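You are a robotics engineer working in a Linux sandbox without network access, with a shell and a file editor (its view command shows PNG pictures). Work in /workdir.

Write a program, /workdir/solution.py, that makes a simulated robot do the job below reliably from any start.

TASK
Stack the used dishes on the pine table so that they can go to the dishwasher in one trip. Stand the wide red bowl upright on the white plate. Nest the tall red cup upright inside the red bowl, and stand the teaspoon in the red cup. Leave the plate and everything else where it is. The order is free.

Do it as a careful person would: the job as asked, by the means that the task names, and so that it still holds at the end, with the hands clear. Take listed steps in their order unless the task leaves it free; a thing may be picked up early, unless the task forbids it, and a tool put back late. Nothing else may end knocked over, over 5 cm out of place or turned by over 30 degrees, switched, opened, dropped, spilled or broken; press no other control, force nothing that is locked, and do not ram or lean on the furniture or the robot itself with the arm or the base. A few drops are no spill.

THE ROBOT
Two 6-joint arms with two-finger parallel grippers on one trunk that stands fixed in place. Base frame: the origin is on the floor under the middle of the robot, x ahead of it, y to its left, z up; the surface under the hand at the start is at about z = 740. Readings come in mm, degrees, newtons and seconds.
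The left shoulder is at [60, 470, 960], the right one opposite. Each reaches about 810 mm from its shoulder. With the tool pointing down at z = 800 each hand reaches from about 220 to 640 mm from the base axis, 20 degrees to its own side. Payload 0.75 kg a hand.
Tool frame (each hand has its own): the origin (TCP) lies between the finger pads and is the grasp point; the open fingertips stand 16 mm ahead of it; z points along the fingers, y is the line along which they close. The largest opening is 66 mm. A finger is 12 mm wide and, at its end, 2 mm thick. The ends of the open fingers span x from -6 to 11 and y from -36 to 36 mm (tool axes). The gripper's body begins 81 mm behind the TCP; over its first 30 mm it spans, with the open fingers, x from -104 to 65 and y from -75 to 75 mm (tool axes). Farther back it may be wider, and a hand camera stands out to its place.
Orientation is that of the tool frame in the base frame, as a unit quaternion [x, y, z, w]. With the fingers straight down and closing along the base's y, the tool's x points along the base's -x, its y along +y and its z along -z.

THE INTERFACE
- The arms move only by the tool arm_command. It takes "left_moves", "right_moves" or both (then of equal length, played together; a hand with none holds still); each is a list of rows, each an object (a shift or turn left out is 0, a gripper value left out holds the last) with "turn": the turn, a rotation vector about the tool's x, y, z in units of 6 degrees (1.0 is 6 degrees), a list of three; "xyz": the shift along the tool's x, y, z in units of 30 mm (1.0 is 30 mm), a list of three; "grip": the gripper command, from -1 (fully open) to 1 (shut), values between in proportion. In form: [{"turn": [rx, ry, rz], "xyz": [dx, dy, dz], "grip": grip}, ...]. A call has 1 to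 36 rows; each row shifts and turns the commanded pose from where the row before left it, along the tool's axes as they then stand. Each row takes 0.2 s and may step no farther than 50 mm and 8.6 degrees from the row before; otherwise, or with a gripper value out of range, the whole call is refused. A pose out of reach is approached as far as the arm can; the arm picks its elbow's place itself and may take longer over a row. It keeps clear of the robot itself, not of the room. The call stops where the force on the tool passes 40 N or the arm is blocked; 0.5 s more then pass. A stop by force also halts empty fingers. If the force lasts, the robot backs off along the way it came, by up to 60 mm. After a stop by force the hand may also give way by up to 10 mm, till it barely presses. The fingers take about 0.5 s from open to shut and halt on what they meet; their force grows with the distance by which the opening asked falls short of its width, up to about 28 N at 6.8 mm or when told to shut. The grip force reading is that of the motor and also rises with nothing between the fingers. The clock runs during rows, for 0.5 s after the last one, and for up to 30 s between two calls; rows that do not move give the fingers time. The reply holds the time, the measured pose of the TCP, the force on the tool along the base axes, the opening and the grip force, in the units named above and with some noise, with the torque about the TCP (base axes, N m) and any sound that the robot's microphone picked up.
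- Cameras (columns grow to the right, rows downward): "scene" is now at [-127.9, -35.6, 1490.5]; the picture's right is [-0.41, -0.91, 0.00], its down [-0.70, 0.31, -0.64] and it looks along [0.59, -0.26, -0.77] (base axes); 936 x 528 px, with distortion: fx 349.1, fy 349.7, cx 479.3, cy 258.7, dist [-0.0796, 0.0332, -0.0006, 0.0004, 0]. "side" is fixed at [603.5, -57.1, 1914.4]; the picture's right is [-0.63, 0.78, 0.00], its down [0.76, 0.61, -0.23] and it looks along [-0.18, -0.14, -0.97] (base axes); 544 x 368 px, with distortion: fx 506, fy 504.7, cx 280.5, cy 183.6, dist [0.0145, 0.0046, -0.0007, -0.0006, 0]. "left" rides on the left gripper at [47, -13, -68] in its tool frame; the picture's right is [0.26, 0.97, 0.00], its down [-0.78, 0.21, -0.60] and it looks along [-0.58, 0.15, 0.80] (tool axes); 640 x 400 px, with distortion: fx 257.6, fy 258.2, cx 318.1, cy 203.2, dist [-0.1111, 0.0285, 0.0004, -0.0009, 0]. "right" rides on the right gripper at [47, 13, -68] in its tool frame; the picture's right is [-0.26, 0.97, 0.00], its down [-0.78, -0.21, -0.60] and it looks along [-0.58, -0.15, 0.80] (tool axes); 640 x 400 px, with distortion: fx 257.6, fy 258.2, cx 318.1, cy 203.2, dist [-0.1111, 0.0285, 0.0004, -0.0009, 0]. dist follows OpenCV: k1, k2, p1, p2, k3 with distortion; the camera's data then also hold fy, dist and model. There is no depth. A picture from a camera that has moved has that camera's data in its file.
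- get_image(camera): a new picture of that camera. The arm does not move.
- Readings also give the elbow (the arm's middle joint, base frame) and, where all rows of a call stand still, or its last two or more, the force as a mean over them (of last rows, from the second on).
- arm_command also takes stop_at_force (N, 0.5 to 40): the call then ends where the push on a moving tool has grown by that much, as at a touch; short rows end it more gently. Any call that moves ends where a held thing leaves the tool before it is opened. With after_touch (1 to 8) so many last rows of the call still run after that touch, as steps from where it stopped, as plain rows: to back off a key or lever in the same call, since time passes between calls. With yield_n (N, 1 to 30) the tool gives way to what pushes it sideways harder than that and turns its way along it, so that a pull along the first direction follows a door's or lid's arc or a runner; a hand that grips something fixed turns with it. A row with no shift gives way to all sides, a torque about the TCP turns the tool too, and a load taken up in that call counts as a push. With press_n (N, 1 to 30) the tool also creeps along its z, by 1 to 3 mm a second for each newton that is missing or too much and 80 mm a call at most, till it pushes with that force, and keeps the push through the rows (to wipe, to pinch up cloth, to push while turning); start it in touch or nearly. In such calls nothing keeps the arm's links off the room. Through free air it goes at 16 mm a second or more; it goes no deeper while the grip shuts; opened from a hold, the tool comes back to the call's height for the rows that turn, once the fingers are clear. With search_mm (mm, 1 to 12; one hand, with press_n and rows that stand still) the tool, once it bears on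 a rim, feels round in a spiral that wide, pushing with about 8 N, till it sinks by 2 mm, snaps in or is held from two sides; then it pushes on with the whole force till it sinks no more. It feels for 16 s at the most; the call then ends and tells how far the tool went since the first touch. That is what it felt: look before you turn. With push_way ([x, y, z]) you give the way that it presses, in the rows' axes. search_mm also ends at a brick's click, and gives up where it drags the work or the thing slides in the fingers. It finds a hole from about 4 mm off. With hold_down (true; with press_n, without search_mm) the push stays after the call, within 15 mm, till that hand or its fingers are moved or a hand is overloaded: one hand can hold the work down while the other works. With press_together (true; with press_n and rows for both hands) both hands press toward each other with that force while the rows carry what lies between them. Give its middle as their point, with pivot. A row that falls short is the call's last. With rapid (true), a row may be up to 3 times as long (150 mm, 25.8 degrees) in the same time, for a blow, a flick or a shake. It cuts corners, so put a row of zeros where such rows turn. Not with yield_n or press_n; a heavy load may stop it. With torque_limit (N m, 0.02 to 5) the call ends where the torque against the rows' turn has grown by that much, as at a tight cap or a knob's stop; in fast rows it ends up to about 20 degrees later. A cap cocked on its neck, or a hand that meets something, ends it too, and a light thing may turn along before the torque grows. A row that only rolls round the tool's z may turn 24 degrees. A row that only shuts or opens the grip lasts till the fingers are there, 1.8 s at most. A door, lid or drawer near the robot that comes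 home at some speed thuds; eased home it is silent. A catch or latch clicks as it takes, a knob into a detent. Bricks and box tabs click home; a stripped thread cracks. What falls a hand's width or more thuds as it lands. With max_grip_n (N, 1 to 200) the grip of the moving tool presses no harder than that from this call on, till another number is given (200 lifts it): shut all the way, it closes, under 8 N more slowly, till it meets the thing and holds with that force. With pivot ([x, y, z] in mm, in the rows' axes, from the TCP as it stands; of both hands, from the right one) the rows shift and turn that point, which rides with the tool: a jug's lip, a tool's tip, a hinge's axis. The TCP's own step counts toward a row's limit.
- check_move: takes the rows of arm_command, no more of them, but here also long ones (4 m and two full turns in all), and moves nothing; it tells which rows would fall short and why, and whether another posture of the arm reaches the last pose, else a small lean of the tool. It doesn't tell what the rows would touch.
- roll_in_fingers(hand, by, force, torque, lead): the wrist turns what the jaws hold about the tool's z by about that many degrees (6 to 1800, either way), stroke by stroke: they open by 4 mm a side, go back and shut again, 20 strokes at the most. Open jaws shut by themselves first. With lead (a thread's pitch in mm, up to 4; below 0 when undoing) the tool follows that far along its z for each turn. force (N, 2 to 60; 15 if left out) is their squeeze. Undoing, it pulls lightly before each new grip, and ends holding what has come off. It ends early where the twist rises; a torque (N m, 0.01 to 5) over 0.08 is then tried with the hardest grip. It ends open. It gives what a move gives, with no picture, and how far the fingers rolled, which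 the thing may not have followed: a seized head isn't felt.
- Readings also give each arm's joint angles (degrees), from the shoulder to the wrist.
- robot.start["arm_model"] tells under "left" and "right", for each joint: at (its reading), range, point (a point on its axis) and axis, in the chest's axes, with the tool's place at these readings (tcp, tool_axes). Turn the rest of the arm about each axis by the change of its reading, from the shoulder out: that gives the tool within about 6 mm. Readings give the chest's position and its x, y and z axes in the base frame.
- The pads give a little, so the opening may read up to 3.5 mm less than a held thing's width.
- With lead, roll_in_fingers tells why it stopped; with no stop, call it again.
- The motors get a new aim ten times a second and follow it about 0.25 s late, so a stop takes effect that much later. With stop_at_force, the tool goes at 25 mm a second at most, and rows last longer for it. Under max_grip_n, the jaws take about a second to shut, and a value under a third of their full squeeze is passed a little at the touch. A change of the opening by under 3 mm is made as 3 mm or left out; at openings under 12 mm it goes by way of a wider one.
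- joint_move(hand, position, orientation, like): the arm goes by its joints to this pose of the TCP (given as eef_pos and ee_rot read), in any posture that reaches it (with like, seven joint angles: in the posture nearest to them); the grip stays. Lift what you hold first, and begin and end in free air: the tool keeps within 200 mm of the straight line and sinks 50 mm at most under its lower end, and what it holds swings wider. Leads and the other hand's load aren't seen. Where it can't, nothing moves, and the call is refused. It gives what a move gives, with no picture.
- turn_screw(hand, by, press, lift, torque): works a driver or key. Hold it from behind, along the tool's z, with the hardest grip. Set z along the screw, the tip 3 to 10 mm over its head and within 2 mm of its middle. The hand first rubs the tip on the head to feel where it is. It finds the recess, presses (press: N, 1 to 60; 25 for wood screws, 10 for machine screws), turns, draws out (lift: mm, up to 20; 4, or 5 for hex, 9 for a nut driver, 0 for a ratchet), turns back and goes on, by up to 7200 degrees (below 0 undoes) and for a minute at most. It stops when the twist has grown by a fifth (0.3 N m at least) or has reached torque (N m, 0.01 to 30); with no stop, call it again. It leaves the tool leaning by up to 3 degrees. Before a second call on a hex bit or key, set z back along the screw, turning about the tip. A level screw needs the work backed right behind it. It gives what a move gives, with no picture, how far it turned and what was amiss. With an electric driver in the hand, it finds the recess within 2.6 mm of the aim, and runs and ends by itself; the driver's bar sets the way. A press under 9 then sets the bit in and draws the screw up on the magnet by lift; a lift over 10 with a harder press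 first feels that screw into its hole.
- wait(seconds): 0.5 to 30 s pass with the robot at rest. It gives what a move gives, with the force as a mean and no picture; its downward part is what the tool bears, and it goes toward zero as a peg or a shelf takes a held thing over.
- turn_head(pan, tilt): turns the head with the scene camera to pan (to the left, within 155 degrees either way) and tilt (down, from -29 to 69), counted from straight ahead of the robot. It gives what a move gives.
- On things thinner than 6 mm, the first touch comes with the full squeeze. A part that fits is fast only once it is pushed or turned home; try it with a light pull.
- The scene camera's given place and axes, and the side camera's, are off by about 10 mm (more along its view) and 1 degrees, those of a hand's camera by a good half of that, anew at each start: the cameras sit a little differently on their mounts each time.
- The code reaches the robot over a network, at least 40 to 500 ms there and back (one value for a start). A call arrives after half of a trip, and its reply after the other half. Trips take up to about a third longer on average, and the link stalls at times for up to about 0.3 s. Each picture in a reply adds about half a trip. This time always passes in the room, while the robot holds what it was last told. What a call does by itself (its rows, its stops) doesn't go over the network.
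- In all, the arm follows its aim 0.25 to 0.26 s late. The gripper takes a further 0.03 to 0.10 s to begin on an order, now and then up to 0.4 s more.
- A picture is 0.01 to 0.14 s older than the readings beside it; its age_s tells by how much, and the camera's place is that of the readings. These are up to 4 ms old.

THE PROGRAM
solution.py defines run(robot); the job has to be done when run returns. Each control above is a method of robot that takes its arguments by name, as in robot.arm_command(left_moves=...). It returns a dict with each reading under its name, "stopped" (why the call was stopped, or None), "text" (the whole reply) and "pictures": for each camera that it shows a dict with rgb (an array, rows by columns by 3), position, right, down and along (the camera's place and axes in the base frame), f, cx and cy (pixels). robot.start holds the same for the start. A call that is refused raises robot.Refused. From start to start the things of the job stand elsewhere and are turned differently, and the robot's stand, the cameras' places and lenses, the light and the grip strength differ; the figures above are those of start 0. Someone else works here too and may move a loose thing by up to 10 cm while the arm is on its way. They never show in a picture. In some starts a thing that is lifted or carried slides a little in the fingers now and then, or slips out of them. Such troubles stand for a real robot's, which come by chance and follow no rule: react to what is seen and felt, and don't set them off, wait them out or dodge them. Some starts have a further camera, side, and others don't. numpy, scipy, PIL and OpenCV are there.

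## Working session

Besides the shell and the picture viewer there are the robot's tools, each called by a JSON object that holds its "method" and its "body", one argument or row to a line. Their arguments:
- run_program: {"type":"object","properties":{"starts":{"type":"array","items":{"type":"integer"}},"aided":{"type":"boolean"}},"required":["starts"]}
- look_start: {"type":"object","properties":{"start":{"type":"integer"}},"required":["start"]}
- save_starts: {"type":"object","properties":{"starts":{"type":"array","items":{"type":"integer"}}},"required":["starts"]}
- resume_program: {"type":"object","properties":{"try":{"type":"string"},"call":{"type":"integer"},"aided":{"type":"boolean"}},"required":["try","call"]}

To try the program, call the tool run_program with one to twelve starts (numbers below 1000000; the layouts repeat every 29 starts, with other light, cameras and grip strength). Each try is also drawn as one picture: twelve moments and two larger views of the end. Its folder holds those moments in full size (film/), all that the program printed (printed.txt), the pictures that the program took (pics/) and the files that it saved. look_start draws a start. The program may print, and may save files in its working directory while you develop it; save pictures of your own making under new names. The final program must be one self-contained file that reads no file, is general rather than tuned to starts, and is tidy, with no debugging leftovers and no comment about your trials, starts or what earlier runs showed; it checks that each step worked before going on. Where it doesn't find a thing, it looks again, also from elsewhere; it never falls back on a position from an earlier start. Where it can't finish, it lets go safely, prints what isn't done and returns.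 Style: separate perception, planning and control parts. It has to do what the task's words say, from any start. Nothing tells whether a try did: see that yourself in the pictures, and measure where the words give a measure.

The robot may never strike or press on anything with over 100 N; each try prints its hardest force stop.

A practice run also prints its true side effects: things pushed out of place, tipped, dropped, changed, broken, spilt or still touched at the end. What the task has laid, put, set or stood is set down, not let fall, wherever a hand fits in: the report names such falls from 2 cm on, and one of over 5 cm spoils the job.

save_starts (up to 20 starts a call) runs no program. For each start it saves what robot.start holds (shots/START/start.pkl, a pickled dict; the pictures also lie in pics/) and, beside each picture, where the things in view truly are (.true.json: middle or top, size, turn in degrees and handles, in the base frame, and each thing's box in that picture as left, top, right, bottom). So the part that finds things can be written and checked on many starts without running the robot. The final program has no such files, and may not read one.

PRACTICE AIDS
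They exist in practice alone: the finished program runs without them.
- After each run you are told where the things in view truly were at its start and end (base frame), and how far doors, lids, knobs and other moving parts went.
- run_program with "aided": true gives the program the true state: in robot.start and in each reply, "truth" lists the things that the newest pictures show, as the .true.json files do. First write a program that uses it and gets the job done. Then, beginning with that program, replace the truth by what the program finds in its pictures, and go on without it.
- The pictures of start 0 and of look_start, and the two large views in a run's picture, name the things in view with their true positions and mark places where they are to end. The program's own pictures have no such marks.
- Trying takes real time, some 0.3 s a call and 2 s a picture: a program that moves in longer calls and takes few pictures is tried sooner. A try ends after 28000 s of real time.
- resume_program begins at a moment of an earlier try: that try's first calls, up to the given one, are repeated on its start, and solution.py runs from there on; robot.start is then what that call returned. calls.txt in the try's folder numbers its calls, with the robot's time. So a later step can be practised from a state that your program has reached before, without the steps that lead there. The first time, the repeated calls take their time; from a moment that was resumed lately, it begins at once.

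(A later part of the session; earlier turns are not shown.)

```bash
cd /workdir && sed -n 420,640p src/p2_perception.py
```

```text
    tilts = grid(span(110, 22), span(110, 22))
    trials = [np.c_[middles, np.tile(tilt, (len(middles), 1))] for tilt in tilts[np.linalg.norm(tilts, axis=1) < 115]]
    rows = np.array([rows[np.argmax(score(rows))] for rows in trials])
    guesses = []
    for row in rows[np.argsort(-score(rows))]:
        if len(guesses) < 4 and all(angle_between(poses(row[None])[0, :3, 2], guess.pose[:3, 2]) > 40 for guess in guesses):
            guesses.append(Dish(shape, poses(climb(score, row, [6, 6, 6, 7, 7], 2)[0][None])[0], (15, 15, 15)))
    return guesses


def confirmed(rig, views, guesses, learn=False):
    """The guessed dishes whose outlines fit, and by how many points the matches outweigh the misses."""
    fitted, counts = rig.fit(views, list(guesses), learn) if guesses else ([], [])
    good = [(dish, 3 * matched - expected) for dish, (matched, expected) in zip(fitted, counts)
            if matched > max(0.6 * expected, 15)]
    return {dish.shape: dish for dish, _ in good}, {dish.shape: weight for dish, weight in good}


def find_dishes(rig, views, last, held=None, needed=()):
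    """The dishes that the views show, given where they were and which one is in a hand.

    Each is tried where it should be, then where its colour points, and if it is needed in any other pose.
    """
    expected = {shape: resting(shape, dish.pose) for shape, dish in last.items()}
    if held:
        expected[held.shape] = held
    found, _ = confirmed(rig, views, expected.values(), True)

    guesses = {held.shape: held, **found} if held else dict(found)
    for shape in (PLATE, BOWL, CUP):
        guess = guesses.get(shape) or guess_dish(views, shape, guesses)
        if guess is not None:
            guesses[shape] = guess
    if len(guesses) > len(found):
        unmoved = [expected[shape] if shape in found else guess for shape, guess in guesses.items()]
        found.update(confirmed(rig, views, unmoved, not found)[0])

    for shape in [shape for shape in (BOWL, CUP) if shape in needed and shape not in found]:
        others = list(found.values())
        options = tumbled_guesses(views, shape, others) + ([expected[shape]] if shape in expected else [])
        fits = [confirmed(rig, views, others + [option]) for option in options]
        dishes, _ = max(fits, key=lambda fit: fit[1].get(shape, 0), default=({}, {}))
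        if shape in dishes:
            found[shape] = dishes[shape]
    return {shape: dish if held and shape is held.shape else replace(dish, pose=shift(dish.foot) @ upright_to(dish.pose[:3, 2]))
            for shape, dish in found.items()}


# ---- The table and the other things on it --------------------------------------------

FLOOR_PLAN = grid(np.arange(170, 1000, 10), span(800, 10), [TABLE_Z]).reshape(83, -1, 3)


def witnesses(views, points, dishes):
    """For each point: how many views show bare wood behind it, and how many something unknown."""
    votes = np.zeros((2,) + points.shape[:-1])
    for view in views:
        known = np.max([view.maps["robot"], view.maps["red"]] + [view.silhouette(dish, 8) for dish in dishes], 0)
        pixels = view.project(points)
        wood = sample(view.maps["wood"], pixels) > 0.5
        votes += wood, ~wood & (sample(known, pixels) < 0.3) & view.shows(pixels)
    return votes


def find_table(wood, unknown):
    """For each cell of the floor plan, how far it lies inside the table's edge."""
    bare = cv2.morphologyEx(((wood >= 3) & (wood > 2 * unknown)).astype(np.uint8), cv2.MORPH_OPEN, np.ones((5, 5)))
    outlines, _ = cv2.findContours(bare, cv2.RETR_EXTERNAL, cv2.CHAIN_APPROX_SIMPLE)
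    if not outlines:
        raise Trouble("the table is not in view")
    table = cv2.fillConvexPoly(0 * bare, cv2.convexHull(max(outlines, key=cv2.contourArea)), 1)
    return 10 * cv2.distanceTransform(np.pad(table, 1), cv2.DIST_L2, 5)[1:-1, 1:-1]


def find_clutter(views, table, dishes):
    """Points that fill the other things on the table: what two views show and none sees through."""
    cells = FLOOR_PLAN + np.arange(20, 121, 10)[:, None, None, None] * Z
    wood, unknown = witnesses(views, cells, dishes)
    filled = ((wood == 0) & (unknown >= 2) & (table > 0)).astype(np.uint8)
    filled = np.array([cv2.morphologyEx(level, cv2.MORPH_OPEN, np.ones((3, 3))) for level in filled])
    filled[2:] = np.cumprod(filled[2:], 0)  # nothing floats
    return cKDTree(cells[filled > 0]) if filled.any() else None


# ---- The spoon: a thin steel thing that differs from the even ground on both sides ---

def spoon_likeness(view, poses, margin):
    """How well a spoon in each of the poses agrees with a view; margin (mm) is the slack allowed."""
    x = np.r_[2:96:6, 100:139:4]
    half, z = resample(SPOON[:, 1:], SPOON[:, 0], x).T
    seen = inverse(view.pose) @ poses
    centres = carry(seen, np.c_[x, 0 * x, z])
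    pixels = view.pixels(centres)
    along = unit(pixels[..., -1:, :] - pixels[..., :1, :])
    across = along[..., ::-1] * [1, -1]
    scale = view.focus[0] / np.maximum(centres[..., 2:], 1)
    width = np.abs(np.sum((view.pixels(carry(seen, np.c_[x, half, z])) - pixels) * across, -1, keepdims=True))
    width = np.maximum(width, 0.3 * half[:, None] * scale)

    def tone(at):
        return sample(view.maps["tone"], at)

    def gap(a, b):
        return np.tanh(np.hypot(a[..., 0] - b[..., 0], a[..., 1] - b[..., 1]))

    def ground(edge, outward, scale):
        """The tone just outside an edge, and how even the ground is there."""
        near, far = (tone(edge + outward * ((margin + 3 * k) * scale + 1.5 * (k + 1))) for k in (0, 1))
        return near, ramp(gap(near, far), 0.9, 0.25)

    (left, left_even), (right, right_even) = (ground(pixels + sign * width * across, sign * across, scale) for sign in (-1, 1))
    inner = [tone(pixels + sign * 0.6 * width * across) for sign in (-1, 1)]
    sides = sum(a[..., 2] * np.minimum(gap(a, left), gap(a, right)) for a in inner) / 2 * np.minimum(left_even, right_even)
    tips, tip_scale, outward = pixels[..., [0, -1], :], scale[..., [0, -1], :], along * [[-1], [1]]
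    beyond, even = ground(tips + 2 * tip_scale * outward, outward, tip_scale)
    ends = tone(tips)[..., 2] * gap(tone(tips), beyond) * even
    weights = np.concatenate([view.shows(pixels, 6), 1.5 * view.shows(tips, 6)], -1)
    return np.sum(np.concatenate([sides, ends], -1) * weights, -1) / np.maximum(weights.sum(-1), 0.7 * len(x))


def lying_spoon(rows):
    """Poses of a spoon on the table, from the place of its middle and its heading."""
    rows = np.asarray(rows, float)
    return shift(rows * [1, 1, 0] + TABLE_Z * Z) @ turn(Z, rows[..., 2]) @ shift(-SPOON_MIDDLE)


def lying_likeness(view, poses, margin):
    """The likeness of a spoon on the table; unlike the table's edge, it has wood on both sides."""
    flanks = [sample(view.maps["wood"], view.project(carry(poses, SPOON * [1, sign, 0] + 12 * sign * Y))).mean(-1)
              for sign in (-1, 1)]
    return spoon_likeness(view, poses, margin) * ramp(np.minimum(*flanks), 0.1, 0.35)


def refine_spoon(views, pose, reach, judge=spoon_likeness):
    """The best pose of a spoon that lies on the table within reach (mm, degrees) of the given one, and its likeness."""
    def score(margin):
        return lambda rows: sum(judge(view, lying_spoon(rows), margin) for view in views)

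    row = np.r_[carry(pose, SPOON_MIDDLE[None])[0, :2], np.degrees(np.arctan2(pose[1, 0], pose[0, 0]))]
    rows = row + grid(*[span(reach, 3)] * 3)
    row = rows[np.argmax(score(3.0)(rows))]
    for margin, step in ((2.0, 1.5), (0.7, 1.0)):
        row, value = climb(score(margin), row, [step] * 3, 2)
    return lying_spoon(row), value


def turned_round(pose):
    return pose @ shift(2 * SPOON_MIDDLE) @ turn(Z, 180)


def find_spoon(views, table, refuted=()):
    """The pose of the spoon on the table and its likeness, trying every grey spot in reach as its bowl.

    Refuted poses, where a close look showed no spoon, count for less.
    """
    def trust(poses):
        points = carry(poses, spoon_points())
        near = [np.linalg.norm(points - carry(pose, spoon_points()), axis=-1).max(-1) < 30 for pose in refuted]
        return (points[..., 0].mean(-1) > PLATFORM_FRONT) * 0.7 ** sum(near)

    cells = cv2.resize(FLOOR_PLAN, None, fx=2.5, fy=2.5) + 10 * Z
    inside = cv2.resize(cv2.dilate(table, np.ones((5, 5))), None, fx=2.5, fy=2.5) > 0
    inside &= (cells[..., 0] > PLATFORM_FRONT) & (np.hypot(cells[..., 0], np.abs(cells[..., 1]) - 250) < 850)
    spots = []
    for view in views:
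        pixels = view.project(cells)
        grey, wood = sample(view.maps["tone"], pixels)[..., 2], sample(view.maps["wood"], pixels)
        spot = cv2.GaussianBlur(grey, (0, 0), 2) - cv2.GaussianBlur(grey, (0, 0), 6)
        spot *= (spot == cv2.dilate(spot, np.ones((9, 9)))) & (cv2.blur(wood, (25, 25)) > 0.3) & inside
        spots += list(cells.reshape(-1, 3)[np.argsort(-spot, axis=None)[:15]])
    poses = shift(np.array(spots))[:, None] @ turn(Z, np.arange(0, 360, 3.0)) @ shift([-118, 0, -10])
    scores = [trust(poses) * lying_likeness(view, poses, 5.0) for view in views]
    guesses = {(k, np.argmax(score[k])) for score in (*scores, sum(scores)) for k in np.argsort(-score.max(1))[:3]}
    fits = [refine_spoon(views, poses[guess], 9, lying_likeness) for guess in sorted(guesses)]
    fits += [refine_spoon(views, turned_round(pose), 12, lying_likeness) for pose, _ in sorted(fits, key=lambda fit: -fit[1])[:3]]
    return max(((pose, trust(pose) * score) for pose, score in fits), key=lambda found: found[1])


def find_held_spoon(views, tool, grip):
    """How the tool holds the spoon, which may have swung and slid between the pads, and its likeness."""
    along = inverse(grip)[:3, 0]
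    across = unit(np.cross(along, Y))

    def held(rows):
        """From its turns in and out of the pads' plane, and its shifts along, across and out of it."""
        return shift(PINCH) @ spin(rows[:, :2] @ [Y, across]) @ shift(rows[:, 2:] @ [along, across, Y] - PINCH) @ inverse(grip)

    def score(margin):
        return lambda rows: sum(spoon_likeness(view, tool @ held(rows), margin) for view in views) \
            - np.abs(rows) @ [0.006, 0.012, 0.008, 0.012, 0.015]

    trials = grid(span(24, 2), span(8, 2), span(15, 5), span(4, 4), [0])
    row, value = climb(score(2.0), trials[np.argmax(score(4.0)(trials))], [1, 1, 2, 1.5, 1], 2)
    return inverse(held(row[None])[0]), value


def floor_cover(view, cup):
    """How much of the cup's dark floor is covered; a spoon there mirrors the bright wall. None if hidden."""
    floor = grid(span(CUP.floor_radius, 2), span(CUP.floor_radius, 2), [CUP.floor_height])
    floor = floor[np.hypot(*floor[:, :2].T) < CUP.floor_radius - 5]
    eye = cup.local(view.eye)
    at_mouth = floor + (eye - floor) * (CUP.height - CUP.floor_height) / (eye[2] - CUP.floor_height)
    in_sight = np.hypot(*at_mouth[:, :2].T) < CUP.rim - 6
    if in_sight.mean() < 0.6:
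        return None
    red = sample(view.image[..., 0], view.project(carry(cup.pose, floor[in_sight])))
    return np.mean(red > 1.6 * np.percentile(red, 25) + 8)
```

```bash
cd /workdir && cat src/p3_planning.py
```

```text
# ======================================================================================
# Planning
# ======================================================================================

OPENING = {BOWL: 44.0, CUP: 36.0}
GRIP_DEPTH = {BOWL: 16.0, CUP: 22.0}  # how far the TCP goes below the rim
SPOON_OPENING, HANDOVER_OPENING, SPOON_RELEASE = 26.0, 40.0, 16.0
SPOON_SLANTS = (-12, -6, 0, 6)  # in the cup; below zero its tip comes under the hand
APPROACH = 72.0  # how far from a grasp the hand stops to look
HOVER = {shape: support.height - SEAT[shape] + 25 for shape, support in SUPPORT.items()}  # over its seat, a dish is clear


def rim_grips(shape, most):
    """Tool poses, in a dish's frame, that pinch its rim at +x, and how far each leans along the rim.

    Each goes as deep as the inner finger has room for.
    """
    flip, lean = grid([-90, 90], span(most, 15)).T
    height = shape.height - np.arange(GRIP_DEPTH[shape], -5, -2.0)[:, None]
    wall = shift((shape.radius(height) - WALL / 2)[..., None] * X + height[..., None] * Z) \
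        @ turn(Y, 180 + np.degrees(np.arctan(shape.slope(height))))
    grips = wall @ turn(Z, flip) @ turn(Y, lean) @ shift(-PAD_X * X)
    room = shape.distance(carry(grips, finger_points(OPENING[shape], 1.5))).min(-1)
    return grips[np.argmax(np.minimum(room, 5), 0), np.arange(len(lean))], np.abs(lean)


def rim_way(shape, grip):
    """The direction, in a dish's frame, in which the hand slides up the wall and off the rim."""
    return unit(unit(grip[..., :3, 3] * [1, 1, 0]) * shape.slope(shape.height - GRIP_DEPTH[shape]) + Z)


def neck_grips(hold, leans, rolls):
    """Tool poses, in the spoon's frame, that straddle its neck with a fingertip on the table.

    The pads meet at hold from the handle's end; the tool leans along the handle and rolls round it.
    """
    flip, lean, roll = grid([0, 180], leans, rolls).T
    tool = shift(spoon_axis(hold)) @ turn(X, roll) @ turn(Y, 180 - lean) @ turn(Z, flip) @ shift([-PAD_X, 0, -FINGER[0, 0]])
    lowest = carry(tool, finger_points(SPOON_OPENING))[..., 2].min(1)
    tool = turn(X, roll) @ shift((lowest / -np.cos(np.radians(roll)))[:, None] * Z) @ turn(X, -roll) @ tool
    return shift((hold - carry(tool, PINCH[None])[:, 0, :1]) * X) @ tool


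def handle_grips(hold, leans):
    """Tool poses, in the spoon's frame, that take the handle by its faces from behind its end."""
    flip, lean = grid([-90, 90], leans).T
    rise = angle_between(spoon_axis(hold + 12) - spoon_axis(hold - 12), X)
    return shift(spoon_axis(hold)) @ turn(Y, -rise) @ turn(Z, lean) @ turn(Y, 90) @ turn(Z, flip) @ shift(-PINCH)


# Only the arched neck can be taken well from the table, and only a grip on the handle reaches into the cup.
NECK, HANDLE = 64.0, 21.0
NECK_GRIPS = neck_grips(NECK, span(45, 7.5), span(24, 8))
OFFERING_GRIPS = neck_grips(NECK, np.arange(-45, 16, 7.5), span(24, 8))  # these leave the handle free
HANDLE_GRIPS = handle_grips(HANDLE, span(40, 20))


def hands_gap(giving, taking):
    """The least distance between two hands at these tool poses."""
    def balls(tool):
        hand = np.r_[HAND_BALLS, as_balls(finger_points(HANDOVER_OPENING, 12))]
        return carry(tool, hand[:, :3]), hand[:, 3]

    (a, a_radii), (b, b_radii) = balls(giving), balls(taking)
    return (np.linalg.norm(a[:, None] - b[..., None, :, :], axis=-1) - a_radii[:, None] - b_radii).min((-1, -2))


def spoon_in_cup(grip, slant):
    """The pose, in the cup's frame, at which a hanging spoon is best let go, and how far it then falls."""
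    along = unit(SPOON_TIP - carry(grip, PINCH[None])[0])
    across = unit(np.cross(along, grip[:3, 2] + 0.01 * grip[:3, 0]))
    at_tip = shift(SPOON_TIP)
    at_tip[:3, :3] = np.c_[along, across, np.cross(along, across)]
    offset, fall = grid(span(16, 2), np.arange(8, 41, 2)).T
    poses = shift(np.c_[offset, 0 * fall, CUP.floor_height + fall]) @ turn(Y, 90 + slant) @ inverse(at_tip)
    spoon = carry(poses, spoon_points())
    wall = CUP.radius(spoon[..., 2]) - WALL - np.hypot(spoon[..., 0], spoon[..., 1])
    hand = CUP.distance(carry(poses @ grip, finger_points(SPOON_RELEASE, 1.5)))
    room = np.minimum(wall.min(-1) - 2, hand.min(-1))
    best = np.argmax(np.where(np.abs(offset) < 9 + abs(slant), np.minimum(room, 4) * 20 + 0.3 * room - fall, -np.inf))
    return poses[best], fall[best] if room[best] > 2.5 else np.inf


def over_cup(cup, goals):
    """The poses from which the spoon is lowered to the goals, with its tip over the cup's middle."""
    return shift(cup.foot + (CUP.height + 30) * Z - carry(goals, SPOON_TIP[None])[..., 0, :]) @ goals


@dataclass
class Transfer:
    """How one hand takes a thing and sets it down. Tool poses are in the thing's frame."""

    side: str
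    grip: np.ndarray
    standoff: np.ndarray
    goal: np.ndarray  # the thing's pose at the end
    sweep: np.ndarray  # joint angles that the arm passes on the way
    merit: float


class Planner:
    """Finds grasps, viewpoints and routes that the arms can reach and that touch nothing."""

    EASY_LOW, EASY_HIGH = np.array([-170, -98, 36, -168, 10, -168]), np.array([170, 64, 150, 168, 120, 168])

    def __init__(self, rig):
        self.rig = rig
        self.variety = 0.0  # how far choices stray from the best, so that what has failed is not repeated
        self.random = np.random.default_rng(0)

    def vary(self, scores):
        return scores + self.variety * self.random.standard_normal(np.shape(scores))

    def ease(self, joints):
        """By how many degrees joint angles keep within the range where the arm moves well."""
        return np.nan_to_num(np.minimum(joints - self.EASY_LOW, self.EASY_HIGH - joints).min(-1), nan=-99)

    def hull(self, side, joints):
        """Balls that cover an arm with its hand."""
        balls = np.r_[HAND_BALLS, [[0, y, z, 24] for y in (-36, 0, 36) for z in (-5, -45)]]
        hand = as_balls(carry(self.rig.hand_pose(side, joints), balls[:, :3]), balls[:, 3])
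        return np.concatenate([hand, self.rig.kinematics[side].links(joints)], -2)

    def apart(self, side, joints, other_joints):
        """Least distance from an arm to the other one in any of its postures."""
        other = self.hull(other_side(side), np.atleast_2d(other_joints)).reshape(-1, 4)
        balls = np.nan_to_num(self.hull(side, joints))
        distance, nearest = cKDTree(other[:, :3]).query(balls[..., :3])
        return (distance - balls[..., 3] - other[nearest, 3]).min(-1)

    def room(self, side, joints, scene, opening=None, load=None):
        """Clearance of an arm from the trunk, the table and the scene, with its fingers and load if given."""
        tool = self.rig.hand_pose(side, joints)
        hand = HAND_BALLS if opening is None else np.r_[HAND_BALLS, as_balls(finger_points(opening))]
        hand = as_balls(carry(tool, hand[:, :3]), hand[:, 3])
        held = [as_balls(load.points(tool))] if load else []
        balls = np.concatenate([hand, *held, self.rig.kinematics[side].links(joints)[..., 3:, :]], -2)
        return np.nan_to_num(np.min([(hand[..., 0] - hand[..., 3]).min(-1) - TRUNK_FRONT,
                                     (balls[..., 2] - balls[..., 3]).min(-1) - TABLE_Z, scene.clearance(balls)], 0))

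    def merit(self, side, poses, scene, opening, held=None):
        """How good it is to work at each pose of the tool; below zero it is not possible.

        The fingers may touch the dish that is given as held, or without one the table, but nothing else.
        """
        joints = self.rig.joints_for(side, poses)
        merit = np.minimum(self.ease(joints), 25)
        fit = merit > 0
        points = carry(poses[fit], finger_points(opening))
        fingers = scene.without(held).clearance(as_balls(points))
        if held is not None:
            fingers = np.minimum(fingers, points[..., 2].min(-1) - TABLE_Z)
        merit[fit] = np.minimum(merit[fit], np.minimum(self.room(side, joints[fit], scene) - 8, 2 * (fingers - 3)))
        return merit

    def route(self, side, poses, scene, opening, load=None, other_joints=None, margin=35):
        """Joint angles along the poses, raised where something is in the way; None if there is no way."""
        lifts = np.arange(0, 301, 20.0)
        joints = self.rig.joints_for(side, shift(lifts[:, None, None] * Z) @ poses)
        room = self.room(side, joints, scene, opening, load)
        if other_joints is not None:
            room = np.minimum(room, self.apart(side, joints, other_joints))
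        ease = self.ease(joints)
        free = (ease > min(ease[0, 0], 0) - 5) & (room >= margin)
        if not free.any(0).all():
            return None
        covered = np.r_[0, np.cumsum(np.linalg.norm(np.diff(poses[:, :2, 3], axis=0), axis=1))]
        needed = lifts[np.argmax(free, 0)]
        levels = np.ceil((needed - 0.7 * np.abs(covered[:, None] - covered)).max(1) / 20).astype(int)
        levels, columns = np.minimum(levels, (free * np.arange(len(lifts))[:, None]).max(0)), np.arange(len(poses))
        if not free[levels, columns].all():
            return None
        path = np.r_[joints[:levels[0], 0], joints[levels, columns], joints[:levels[-1], -1][::-1]]
        return path if np.abs(np.diff(path, axis=0)).max() < 25 else None

    def travel(self, side, start, end, scene, opening, other_joints=None, load=None):
        """A way from one posture to another, for an empty hand or for one that holds the spoon."""
        for margin, vias in product((45, 25, 3), ([], [self.home(side)])):
            corners = np.array([start, *vias, end])
            joints = resample(corners, np.linspace(0, 1, len(corners)), np.linspace(0, 1, 41))
            path = self.route(side, self.rig.hand_pose(side, joints), scene, opening, load, other_joints, margin)
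            if path is not None:
                return path
        return None

    def carry_route(self, load, start, end, scene, other_joints=None):
        """A low way from one pose of a held dish to another."""
        poses = blend(start, end, np.linspace(0, 1, 31)) @ load.grip
        for margin in (22, 10):
            path = self.route(load.side, poses, scene.without(load.shape), 0, load, other_joints, margin)
            if path is not None:
                return path
        return None

    # ---- Looking ---------------------------------------------------------------------

    def looking_at(self, side, target, heading, tilt, roll, distance):
        """Joint angles that put the target in the camera's clear view, just over the fingertips."""
        sign = 1 if side == "right" else -1
        sight = [47, 13 * sign, -68] + np.asarray(distance)[..., None] * unit(np.array([-0.3, -0.12 * sign, 0.95]))
        return self.rig.joints_for(side, shift(target) @ turn(Z, heading) @ turn(Y, 180 - np.asarray(tilt))
                                   @ turn(Z, roll) @ shift(-sight))

    def home(self, side):
        """A posture beside the work, from which the hand's camera sees the table."""
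        sign = 1 if side == "right" else -1
        return self.rig.kinematics[side].solve(shift([320, -430 * sign, 1090]) @ turn(Z, 80 * sign) @ turn(Y, 160))

    def viewpoints(self, side, target, distances, scene, other_joints, tilts=(0, 15, 30, 45, 60), rolls=span(60, 30)):
        """Free postures from which a hand's camera sees the target, and where it then is."""
        joints = self.looking_at(side, target, *grid(np.arange(0, 360, 20), tilts, rolls, distances).T)
        joints = joints[self.ease(joints) > 10]
        joints = joints[self.room(side, joints, scene, FULL_OPENING) > 55]
        joints = joints[self.apart(side, joints, other_joints) > 60]
        return joints, carry(self.rig.hand_pose(side, joints), np.array([[47, 0, -68]]))[:, 0]

    def unblocked(self, side, joints, eyes, target):
        """How far an arm keeps from the lines of sight to the target; joints or eyes may be many."""
        hull = self.hull(side, joints)[..., None, :]
        sight = eyes[..., None, None, :] + np.linspace(0, 0.9, 20)[:, None] * (target - eyes)[..., None, None, :]
        return (np.linalg.norm(sight - hull[..., :3], axis=-1) - hull[..., 3]).min((-1, -2))

    def lookout(self, side, joints, target, sweep, scene, head, spots):
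        """A posture that shows the target from the side, clear of the other arm's sweep and of the head's view."""
        options, eyes = self.viewpoints(side, target, (320, 400, 480, 560), scene, sweep, tilts=(30, 45, 60))
        if not len(options):
            return self.home(side)
        score = (np.minimum(self.unblocked(other_side(side), sweep[-1], eyes, target), 50)
                 + 0.4 * sum(np.minimum(self.unblocked(side, options, head, spot), 60) for spot in spots)
                 - np.abs(60 - angle_between(eyes - target, Z)) - 0.08 * np.linalg.norm(eyes - target, axis=1)
                 - 0.05 * np.abs(options - joints).sum(1))
        return options[np.argmax(self.vary(score))]

    def new_viewpoint(self, side, target, used, scene, other_joints):
        """A posture that shows the target and is as unlike the used ones as can be."""
        options, _ = self.viewpoints(side, target, (380, 460), scene, other_joints)
        options = options[(np.abs(options[:, 3]) < 70) & (np.abs(options[:, 5]) < 110)
                          & (self.rig.hand_pose(side, options)[:, 2, 3] > TABLE_Z + 240)]
        if not len(options):
            return self.home(side)
        novelty = np.linalg.norm((options[:, None] - np.array(used)) * [1, 1, 1, 0.7, 1, 0.3], axis=-1).min(1)
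        return options[np.argmax(self.vary(novelty))]

    def views_into(self, cup, scene):
        """For each hand that has one, the posture that best shows the inside of the cup; best first."""
        mouth = cup.foot + CUP.height * Z
        found = []
        for side in SIDES:
            options, eyes = self.viewpoints(side, mouth, (160, 190, 220), scene, self.home(other_side(side)),
                                            tilts=np.arange(0, 46, 7.5), rolls=span(180, 20))
            cost = angle_between(eyes - mouth, Z) + 0.03 * self.vary(np.abs(options - self.home(side))).sum(1)
            if len(options):
                found.append((cost.min(), side, options[np.argmin(cost)]))
        return [(side, joints) for _, side, joints in sorted(found, key=lambda option: option[0])]

    # ---- Dishes ----------------------------------------------------------------------

    def dish_transfer(self, dish, goals, scene):
        """The best way for one hand to take a dish by its rim and stand it at one of the goals, if any."""
        grips, leans = rim_grips(dish.shape, 45 if dish.tilt < 40 else 60)
        depths = dish.shape.height - grips[:, 2, 3]
        standoffs = shift(APPROACH * rim_way(dish.shape, grips)) @ grips
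        spins = turn(Z, np.arange(0, 360, 15.0))
        starts = dish.pose @ spins
        ends = (shift(np.atleast_2d(goals))[:, None] @ spins).reshape(-1, 4, 4)
        swing = np.degrees(np.arccos(np.clip((np.einsum("aij,bij->ab", starts[:, :3, :3], ends[:, :3, :3]) - 1) / 2, -1, 1)))
        uphill = np.clip(starts[:, 2, 0] / 0.3, -1, 1)  # in a leaning dish, what it holds lies on the low side
        rest = scene.without(dish.shape)

        def merits(side, poses, scene, *tools):
            return np.min([self.merit(side, poses[:, None] @ tool, scene, OPENING[dish.shape], dish.shape)
                           for tool in (grips, standoffs, *tools)], 0)

        options = []
        for side in SIDES:
            table = np.minimum(merits(side, starts, scene)[:, None],
                               merits(side, ends, rest, shift(HOVER[dish.shape] * Z) @ grips)[None])
            taste = self.vary(12 * uphill)[:, None, None] - 0.04 * swing[..., None] - 0.2 * leans + 0.8 * depths
            score = np.where(table > 0, 0.3 * table + np.minimum(table, 10) + taste, -99)
            options += [(score.flat[k], side, *np.unravel_index(k, score.shape))
                        for k in np.argsort(-score, axis=None)[:12] if score.flat[k] > -99]
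        for score, side, a, b, g in sorted(options, reverse=True):
            sweep = self.carry_route(Load(side, dish.shape, grips[g]), starts[a], ends[b], scene)
            if sweep is not None:
                return Transfer(side, spins[a] @ grips[g], spins[a] @ standoffs[g], ends[b] @ inverse(spins[a]), sweep, score)
        return None

    def dish_landing(self, load, goals, scene, aim, lift):
        """The best upright pose at one of the goals for a held dish that comes from lift above, with the tool near its aim."""
        side, shape, grip, scene = load.side, load.shape, load.grip, scene.without(load.shape)
        ends = (shift(np.atleast_2d(goals))[:, None] @ turn(Z, np.arange(0, 360, 5.0))).reshape(-1, 4, 4)
        merit = self.merit(side, ends @ grip, scene, OPENING[shape], shape)
        above = self.ease(self.rig.joints_for(side, shift(lift * Z) @ ends @ grip))
        change = inverse(aim) @ ends @ grip
        effort = 0.03 * np.linalg.norm(change[:, :3, 3], axis=1) + 0.1 * np.linalg.norm(rotvec_of(change), axis=1)
        if merit.max() <= 0:
            raise Trouble(f"the {side} hand cannot set the {shape.name} down there")
        return ends[np.argmax(np.where(merit > 0, np.minimum(merit, 8) + np.clip(above, -25, 0) - effort, -np.inf))]

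    def free_spots(self, shape, scene, count):
        """Places on the table where a dish can stand, first those that both hands reach best."""
        spots = scene.spots[scene.clearance(as_balls(carry(shift(scene.spots), shape.skin()))) > 40]
        return spots[np.argsort(np.linalg.norm(spots[:, :2] - [420, 0], axis=1))[:count]]

    # ---- The spoon -------------------------------------------------------------------

    def bare_spots(self, scene):
        """Places on the table with room for the spoon in any direction, first those that both hands reach best."""
        spots = scene.spots[scene.clearance(as_balls(scene.spots[:, None] + 20 * Z)) > 90]
        return spots[np.argsort(np.linalg.norm(spots[:, :2] - [430, 0], axis=1))]

    def table_merit(self, side, poses, scene):
        """The merit of tool poses with the fingertips on the table, and of the way down to them."""
        return np.minimum(*(self.merit(side, shift(height * Z) @ poses, scene, SPOON_OPENING) for height in (0, 45)))

    def cup_merit(self, side, grip, scene, most_fall=17):
        """Poses at which the spoon may be let go in the cup, and their merits."""
        cup = scene.dishes[CUP]
        insides, falls = map(np.array, zip(*(spoon_in_cup(grip, slant) for slant in SPOON_SLANTS)))
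        goals = cup.pose @ turn(Z, np.arange(0, 360, 15.0))[:, None] @ insides
        merit = np.min([self.merit(side, poses @ grip, scene, SPOON_RELEASE, CUP)
                        for poses in (goals, shift(60 * Z) @ goals, over_cup(cup, goals))], 0)
        taste = -0.7 * falls - 0.3 * np.abs(SPOON_SLANTS)
        return goals.reshape(-1, 4, 4), np.where((merit > 0) & (falls < most_fall), np.minimum(merit, 20) + taste, -99).ravel()

    def insertions(self, side, scene):
        """The handle grips with which a hand can stand the spoon in the cup, as (grip, best goal, merit)."""
        options = [(grip, *self.cup_merit(side, grip, scene)) for grip in HANDLE_GRIPS]
        return [(grip, goals[np.argmax(merits)], merits.max()) for grip, goals, merits in options if merits.max() > -99]

    def swing(self, side, start, ends):
        """How far the joints turn in all from one pose of the tool to each of the others."""
        return np.nan_to_num(np.abs(self.rig.joints_for(side, ends) - self.rig.joints_for(side, start)).sum(-1))

    def spoon_route(self, load, start, end, scene):
        return self.travel(load.side, *self.rig.joints_for(load.side, np.array([start, end]) @ load.grip),
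                           scene, SPOON_RELEASE, load=load)

    def handover(self, load, start, insertions, scene):
        """Where, low over the bare table, and how the other hand best takes over a spoon that is held by its neck."""
        giver, taker = load.side, other_side(load.side)
        spots = self.bare_spots(scene)[:60:3]
        height, heading, pitch, roll = grid([110, 170], np.arange(0, 360, 30), [0, 25, 50], span(45, 45)).T
        poses = shift(spots[:, None] + height[:, None] * Z) @ turn(Z, heading) @ turn(Y, pitch) @ turn(X, roll) @ shift(-SPOON_MIDDLE)
        taste = np.tile(-0.02 * height + 0.05 * pitch - 0.05 * np.abs(roll), len(spots))

        def comfort(side, tools):
            """How well an arm reaches the tool poses, and the poses from which it comes."""
            joints = self.rig.joints_for(side, tools[:, None] @ shift(np.outer([0, -APPROACH], Z)))
            comfort = np.minimum(self.ease(joints).min(1), 22)
            comfort[comfort > 0] = np.minimum(comfort[comfort > 0], self.room(side, joints[comfort > 0], scene).min(1) - 25)
            return comfort

        poses = poses.reshape(-1, 4, 4)
        giving = comfort(giver, poses @ load.grip)
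        poses, taste = poses[giving > 5], (taste + giving - 0.02 * self.swing(giver, start @ load.grip, poses @ load.grip))[giving > 5]
        options = []
        for grip, goal, merit in insertions:
            gap = hands_gap(load.grip, grip)
            if gap > 18 and len(poses):
                taking = comfort(taker, poses @ grip)
                scores = self.vary(taste + taking + merit + 0.3 * gap - 0.02 * self.swing(taker, goal @ grip, poses @ grip))
                scores[taking < 5] = -np.inf
                options += [(scores[k], grip, goal, poses[k]) for k in np.argsort(-scores)[:4] if taking[k] > 5]
        for score, grip, goal, pose in sorted(options, key=lambda option: -option[0])[:20]:
            standoff = grip @ shift(-APPROACH * Z)
            ways = (self.spoon_route(load, start, pose, scene),
                    self.travel(taker, self.home(taker), self.rig.joints_for(taker, pose @ standoff), scene,
                                HANDOVER_OPENING, self.rig.joints_for(giver, pose @ load.grip)),
                    self.spoon_route(Load(taker, None, grip), pose, over_cup(scene.dishes[CUP], goal), scene))
            if all(way is not None for way in ways):
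                return pose, Transfer(taker, grip, standoff, goal, np.r_[ways[2], [self.rig.joints_for(taker, goal @ grip)]], score)
        return None, None

    def picks(self, side, scene, grips=NECK_GRIPS):
        """The few best ways for a hand to take the spoon from the table, as (merit, grip)."""
        merits = self.table_merit(side, scene.spoon @ grips, scene)
        taste = -0.6 * np.abs(90 - angle_between(grips[:, :3, 1], Z)) - 0.1 * angle_between(grips[:, :3, 2], -Z)
        scores = np.where(merits > 0, np.minimum(merits, 15) + self.vary(taste), -np.inf)
        return [(scores[k], grips[k]) for k in np.argsort(-scores)[:4] if merits[k] > 0]

    def spoon_pickup(self, scene, insertions):
        """The best way for a hand to take the spoon from the table and offer it to the other one."""
        best = None
        for side in SIDES:
            for merit, grip in self.picks(side, scene, OFFERING_GRIPS) if insertions[other_side(side)] else []:
                pose, onward = self.handover(Load(side, None, grip), scene.spoon, insertions[other_side(side)], scene)
                if onward is not None and (best is None or merit + onward.merit > best.merit):
                    best = Transfer(side, grip, shift(45 * Z) @ grip, pose, None, merit + onward.merit)
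        return best

    def spoon_relocation(self, scene, insertions):
        """A way to lay the spoon elsewhere, so that a hand can then take it and offer it to the other one."""
        goals = lying_spoon(np.concatenate([np.c_[scene.spots[:, :2], np.full(len(scene.spots), heading)]
                                            for heading in range(0, 360, 20)]))
        goals = goals[scene.clearance(as_balls(carry(goals, spoon_points()))) > 35]
        onward = np.full(len(goals), -99.0)
        for side, grip in product(SIDES, neck_grips(NECK, [-15, 0], [0])):
            if insertions[other_side(side)]:
                onward = np.maximum(onward, np.minimum(self.table_merit(side, goals @ grip, scene), 18))
        goals, onward = goals[onward > 8], onward[onward > 8]
        options = []
        for side in SIDES:
            for merit, grip in self.picks(side, scene):
                merits = self.table_merit(side, goals @ grip, scene)
                scores = merit + np.minimum(merits, 15) + onward - 0.02 * self.swing(side, scene.spoon @ grip, goals @ grip)
                options += [(scores[k], side, grip, goals[k]) for k in np.argsort(-scores)[:5] if merits[k] > 0]
        for score, side, grip, goal in sorted(options, key=lambda option: -option[0])[:20]:
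            if self.spoon_route(Load(side, None, grip), scene.spoon, shift(45 * Z) @ goal, scene) is not None:
                return Transfer(side, grip, shift(45 * Z) @ grip, goal, None, score)
        return None

    def _nearest(self, load, goals, merits, start):
        """The best of the goals for a spoon that is already in the hand, if any will do."""
        scores = np.where(merits > -99, merits - 0.4 * self.swing(load.side, start, goals @ load.grip), -np.inf)
        return goals[np.argmax(scores)] if merits.max(initial=-99) > -99 else None

    def cup_landing(self, load, scene, start):
        return self._nearest(load, *self.cup_merit(load.side, load.grip, scene, most_fall=33), start)

    def table_landing(self, load, scene, start):
        """A pose in which a held spoon, or a fingertip, rests on the bare table, with the spoon as low as can be."""
        heading, pitch, roll = grid(np.arange(0, 360, 30), np.arange(0, 46, 15), [0, 90, 270]).T
        turns = turn(Z, heading) @ turn(Y, pitch) @ turn(X, roll) @ shift(-SPOON_MIDDLE)
        lowest = carry(turns, np.r_[spoon_points(), carry(load.grip, finger_points(SPOON_OPENING))])[..., 2].min(1)
        spots = self.bare_spots(scene)[::2]
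        goals = (shift(spots[:, None] - lowest[:, None] * Z) @ turns).reshape(-1, 4, 4)
        merits = self.table_merit(load.side, goals @ load.grip, scene)
        return self._nearest(load, goals, np.where(merits > 0, 3000 + merits + 20 * np.tile(lowest, len(spots)), -99), start)
```

```bash
cd /workdir && cat src/p4_control.py
```

```text
# ======================================================================================
# Control
# ======================================================================================

FAST, STEADY, SLOW, CREEP = 36.0, 20.0, 10.0, 4.0  # mm a row
TOUCH = 3.0  # N
STIFFNESS = 1.0  # N for each mm that the command lies beyond the hand
SAG = np.array([0, -0.7, 0, 0, 0, 0])  # degrees by which the joints are aimed off, to bear the arm's weight
THINNEST, THICKEST = 0.6, 12.0  # what the opening reads on a rim or a handle
EDGEWISE = 3.4  # it reads more on the edges of the spoon, and less on its faces
HEAD_TILT = 52.0


class Arm:
    """One arm. Poses are where the hand truly is, by the rig's estimate."""

    def __init__(self, body, side):
        self.body, self.side = body, side
        self.kinematics = body.rig.kinematics[side]
        self.command = self.joints  # the joint angles that the motors aim at
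        self.trim = SAG  # added to a command, against sag and friction
        self.drifted = False

    def reading(self, name):
        return self.body.readings[f"{self.side}_{name}"]

    @property
    def joints(self):
        return np.array(self.reading("joint angles"))[Kinematics.JOINTS]

    @property
    def pose(self):
        return self.body.rig.hand_pose(self.side, self.joints)

    @property
    def aim(self):
        """The pose that the hand has last been sent to."""
        return self.body.rig.hand_pose(self.side, self.command - self.trim)

    @property
    def opening(self):
        return self.reading("grip_width")

    def send(self, rows, **options):
        self.body.readings = self.body.robot.arm_command(**{f"{self.side}_moves": rows}, **options)
        if self.body.readings["stopped"] or "out of reach" in self.body.readings["text"]:
            self.abort(self.body.readings["stopped"] or "out of reach")

    def abort(self, reason):
        """A move has ended early: go on from where the arm is."""
        self.command, self.trim, self.drifted = self.joints, np.zeros(6), True
        raise Trouble(f"the {self.side} arm stopped: {reason}")

    def follow(self, waypoints, pace):
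        """Move through joint angles, at pace mm a row."""
        if waypoints is None:
            raise Trouble(f"the {self.side} arm has no free way")
        corners = np.r_[[self.command], np.atleast_2d(waypoints) + self.trim]
        if not np.isfinite(corners).all():
            raise Trouble(f"out of the {self.side} arm's reach")
        dense = resample(corners, np.arange(len(corners)), np.linspace(0, len(corners) - 1, 12 * len(corners) - 11))
        shifts, turns = self._steps(dense)
        effort = np.maximum(np.linalg.norm(shifts, axis=1), 5 * np.linalg.norm(turns, axis=1)) / pace
        effort = np.r_[0, np.cumsum(effort + 1e-6)]
        path = resample(dense, effort, np.linspace(0, effort[-1], int(effort[-1]) + 2))
        rows = [{"xyz": (d / 30).tolist(), "turn": (r / 6).tolist()} for d, r in zip(*self._steps(path))]
        for first in range(0, len(rows), 36):
            self.send(rows[first:first + 36])
        self.command = path[-1]
        miss = inverse(self.aim) @ self.pose
        if np.linalg.norm(miss[:3, 3]) > 50 or np.linalg.norm(rotvec_of(miss)) > 10:
            self.abort("far from its aim")

    def _steps(self, path):
        poses = self.kinematics.forward(path)
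        steps = inverse(poses[:-1]) @ poses[1:]
        return steps[:, :3, 3], rotvec_of(steps)

    def line(self, pose, pace):
        """Move the hand in a straight line."""
        self.follow(self.body.rig.joints_for(self.side, blend(self.aim, pose, np.linspace(0.125, 1, 8))), pace)

    def settle(self, pose, tolerance=2.0, tries=4):
        """In free air, trim the command until the readings show the hand at the pose."""
        wanted = self.body.rig.joints_for(self.side, pose)
        for _ in range(tries):
            miss = inverse(pose) @ self.pose
            if np.linalg.norm(miss[:3, 3]) < tolerance and np.linalg.norm(rotvec_of(miss)) < tolerance:
                return
            self.trim = np.clip(self.trim + 0.8 * (wanted - self.joints), -3, 3)
            self.follow(wanted, SLOW)

    def reach(self, pose, pace=SLOW, **limits):
        self.line(pose, pace)
        self.settle(pose, **limits)

    def rise_to(self, pose):
        """Leave a thing. The arm trails most on its way up, so it is first seen to rise."""
        self.reach(shift(12 * Z) @ self.pose, tolerance=7)
        self.reach(pose, tolerance=10)

    def back_off(self):
        """Open the hand and draw it back along its fingers."""
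        self.grip(max(HANDOVER_OPENING, self.opening))
        self.reach(self.pose @ shift(-12 * Z), tolerance=7)
        self.line(self.aim @ shift((12 - APPROACH) * Z), STEADY)

    def touch_down(self):
        """Sink, by some 25 mm at most, until the hand or its load bears lightly on something. Returns how far."""
        before, aim = self.pose, self.aim
        down = self.kinematics.forward(self.command)[:3, :3].T @ -Z
        self.send([{}] * 8, press_n=TOUCH, push_way=down.tolist())
        sunk = before[2, 3] - self.pose[2, 3]
        lowered = self.body.rig.joints_for(self.side, shift(-(sunk + TOUCH / STIFFNESS) * Z) @ aim)
        if np.isfinite(lowered).all():
            self.command = lowered + self.trim
        self.drifted = True
        return sunk

    def renew_command(self):
        """A press moves the motors' aim by an untold amount; in free air, give them a known one."""
        if self.drifted:
            pose = self.kinematics.forward(self.command)
            self.body.readings = self.body.robot.joint_move(
                hand=self.side, position=pose[:3, 3].tolist(),
                orientation=Rotation.from_matrix(pose[:3, :3]).as_quat().tolist())
            self.drifted = False

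    def ease_off(self):
        """Take the push off fingertips that rest on the table, so that they can slide."""
        self.line(shift(5 * Z) @ self.aim, CREEP)

    def grip(self, opening):
        """Move the fingers; if they catch on what the tips rest on, the stop frees them for a second go."""
        rows = [{"grip": 1 - 2 * opening / FULL_OPENING}]
        try:
            self.send(rows)
        except Trouble:
            self.send(rows)

    def pinches(self):
        """Whether the shut fingers have something between them; in doubt they are shut once more."""
        if not THINNEST < self.opening < THICKEST:
            self.grip(0)
        return self.opening > THINNEST


class Body:
    """The robot with its newest readings, its cameras and the rig that calibrates them."""

    def __init__(self, robot):
        self.robot, self.readings = robot, robot.start
        chest = np.array(robot.start["chest position"])
        self.rig = Rig({side: Kinematics(robot.start["arm_model"][side], chest) for side in SIDES})
        self.arms = {side: Arm(self, side) for side in SIDES}

    def look(self, camera):
        picture = self.robot.get_image(camera=camera)["pictures"][camera]
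        view = View(camera, picture, self.arms[camera].joints if camera in SIDES else None)
        return self.place(view)

    def place(self, view):
        self.rig.place(view)
        balls, fingers = [], []
        for side, arm in self.arms.items():
            balls.append(self.rig.kinematics[side].links(arm.joints))
            if side != view.camera:
                balls.append(as_balls(carry(arm.pose, HAND_BALLS[:, :3]), HAND_BALLS[:, 3]))
            points = finger_points(arm.opening)
            for finger in (points[points[:, 1] * sign >= 0] for sign in (-1, 1)):
                if (carry(inverse(view.pose) @ arm.pose, finger)[:, 2] > 0).all() or side == view.camera:
                    fingers.append(carry(arm.pose, finger))
        view.mark_robot(np.concatenate(balls), fingers)
        return view

    def turn_head(self, pan, tilt):
        self.readings = self.robot.turn_head(pan=pan, tilt=tilt)
```

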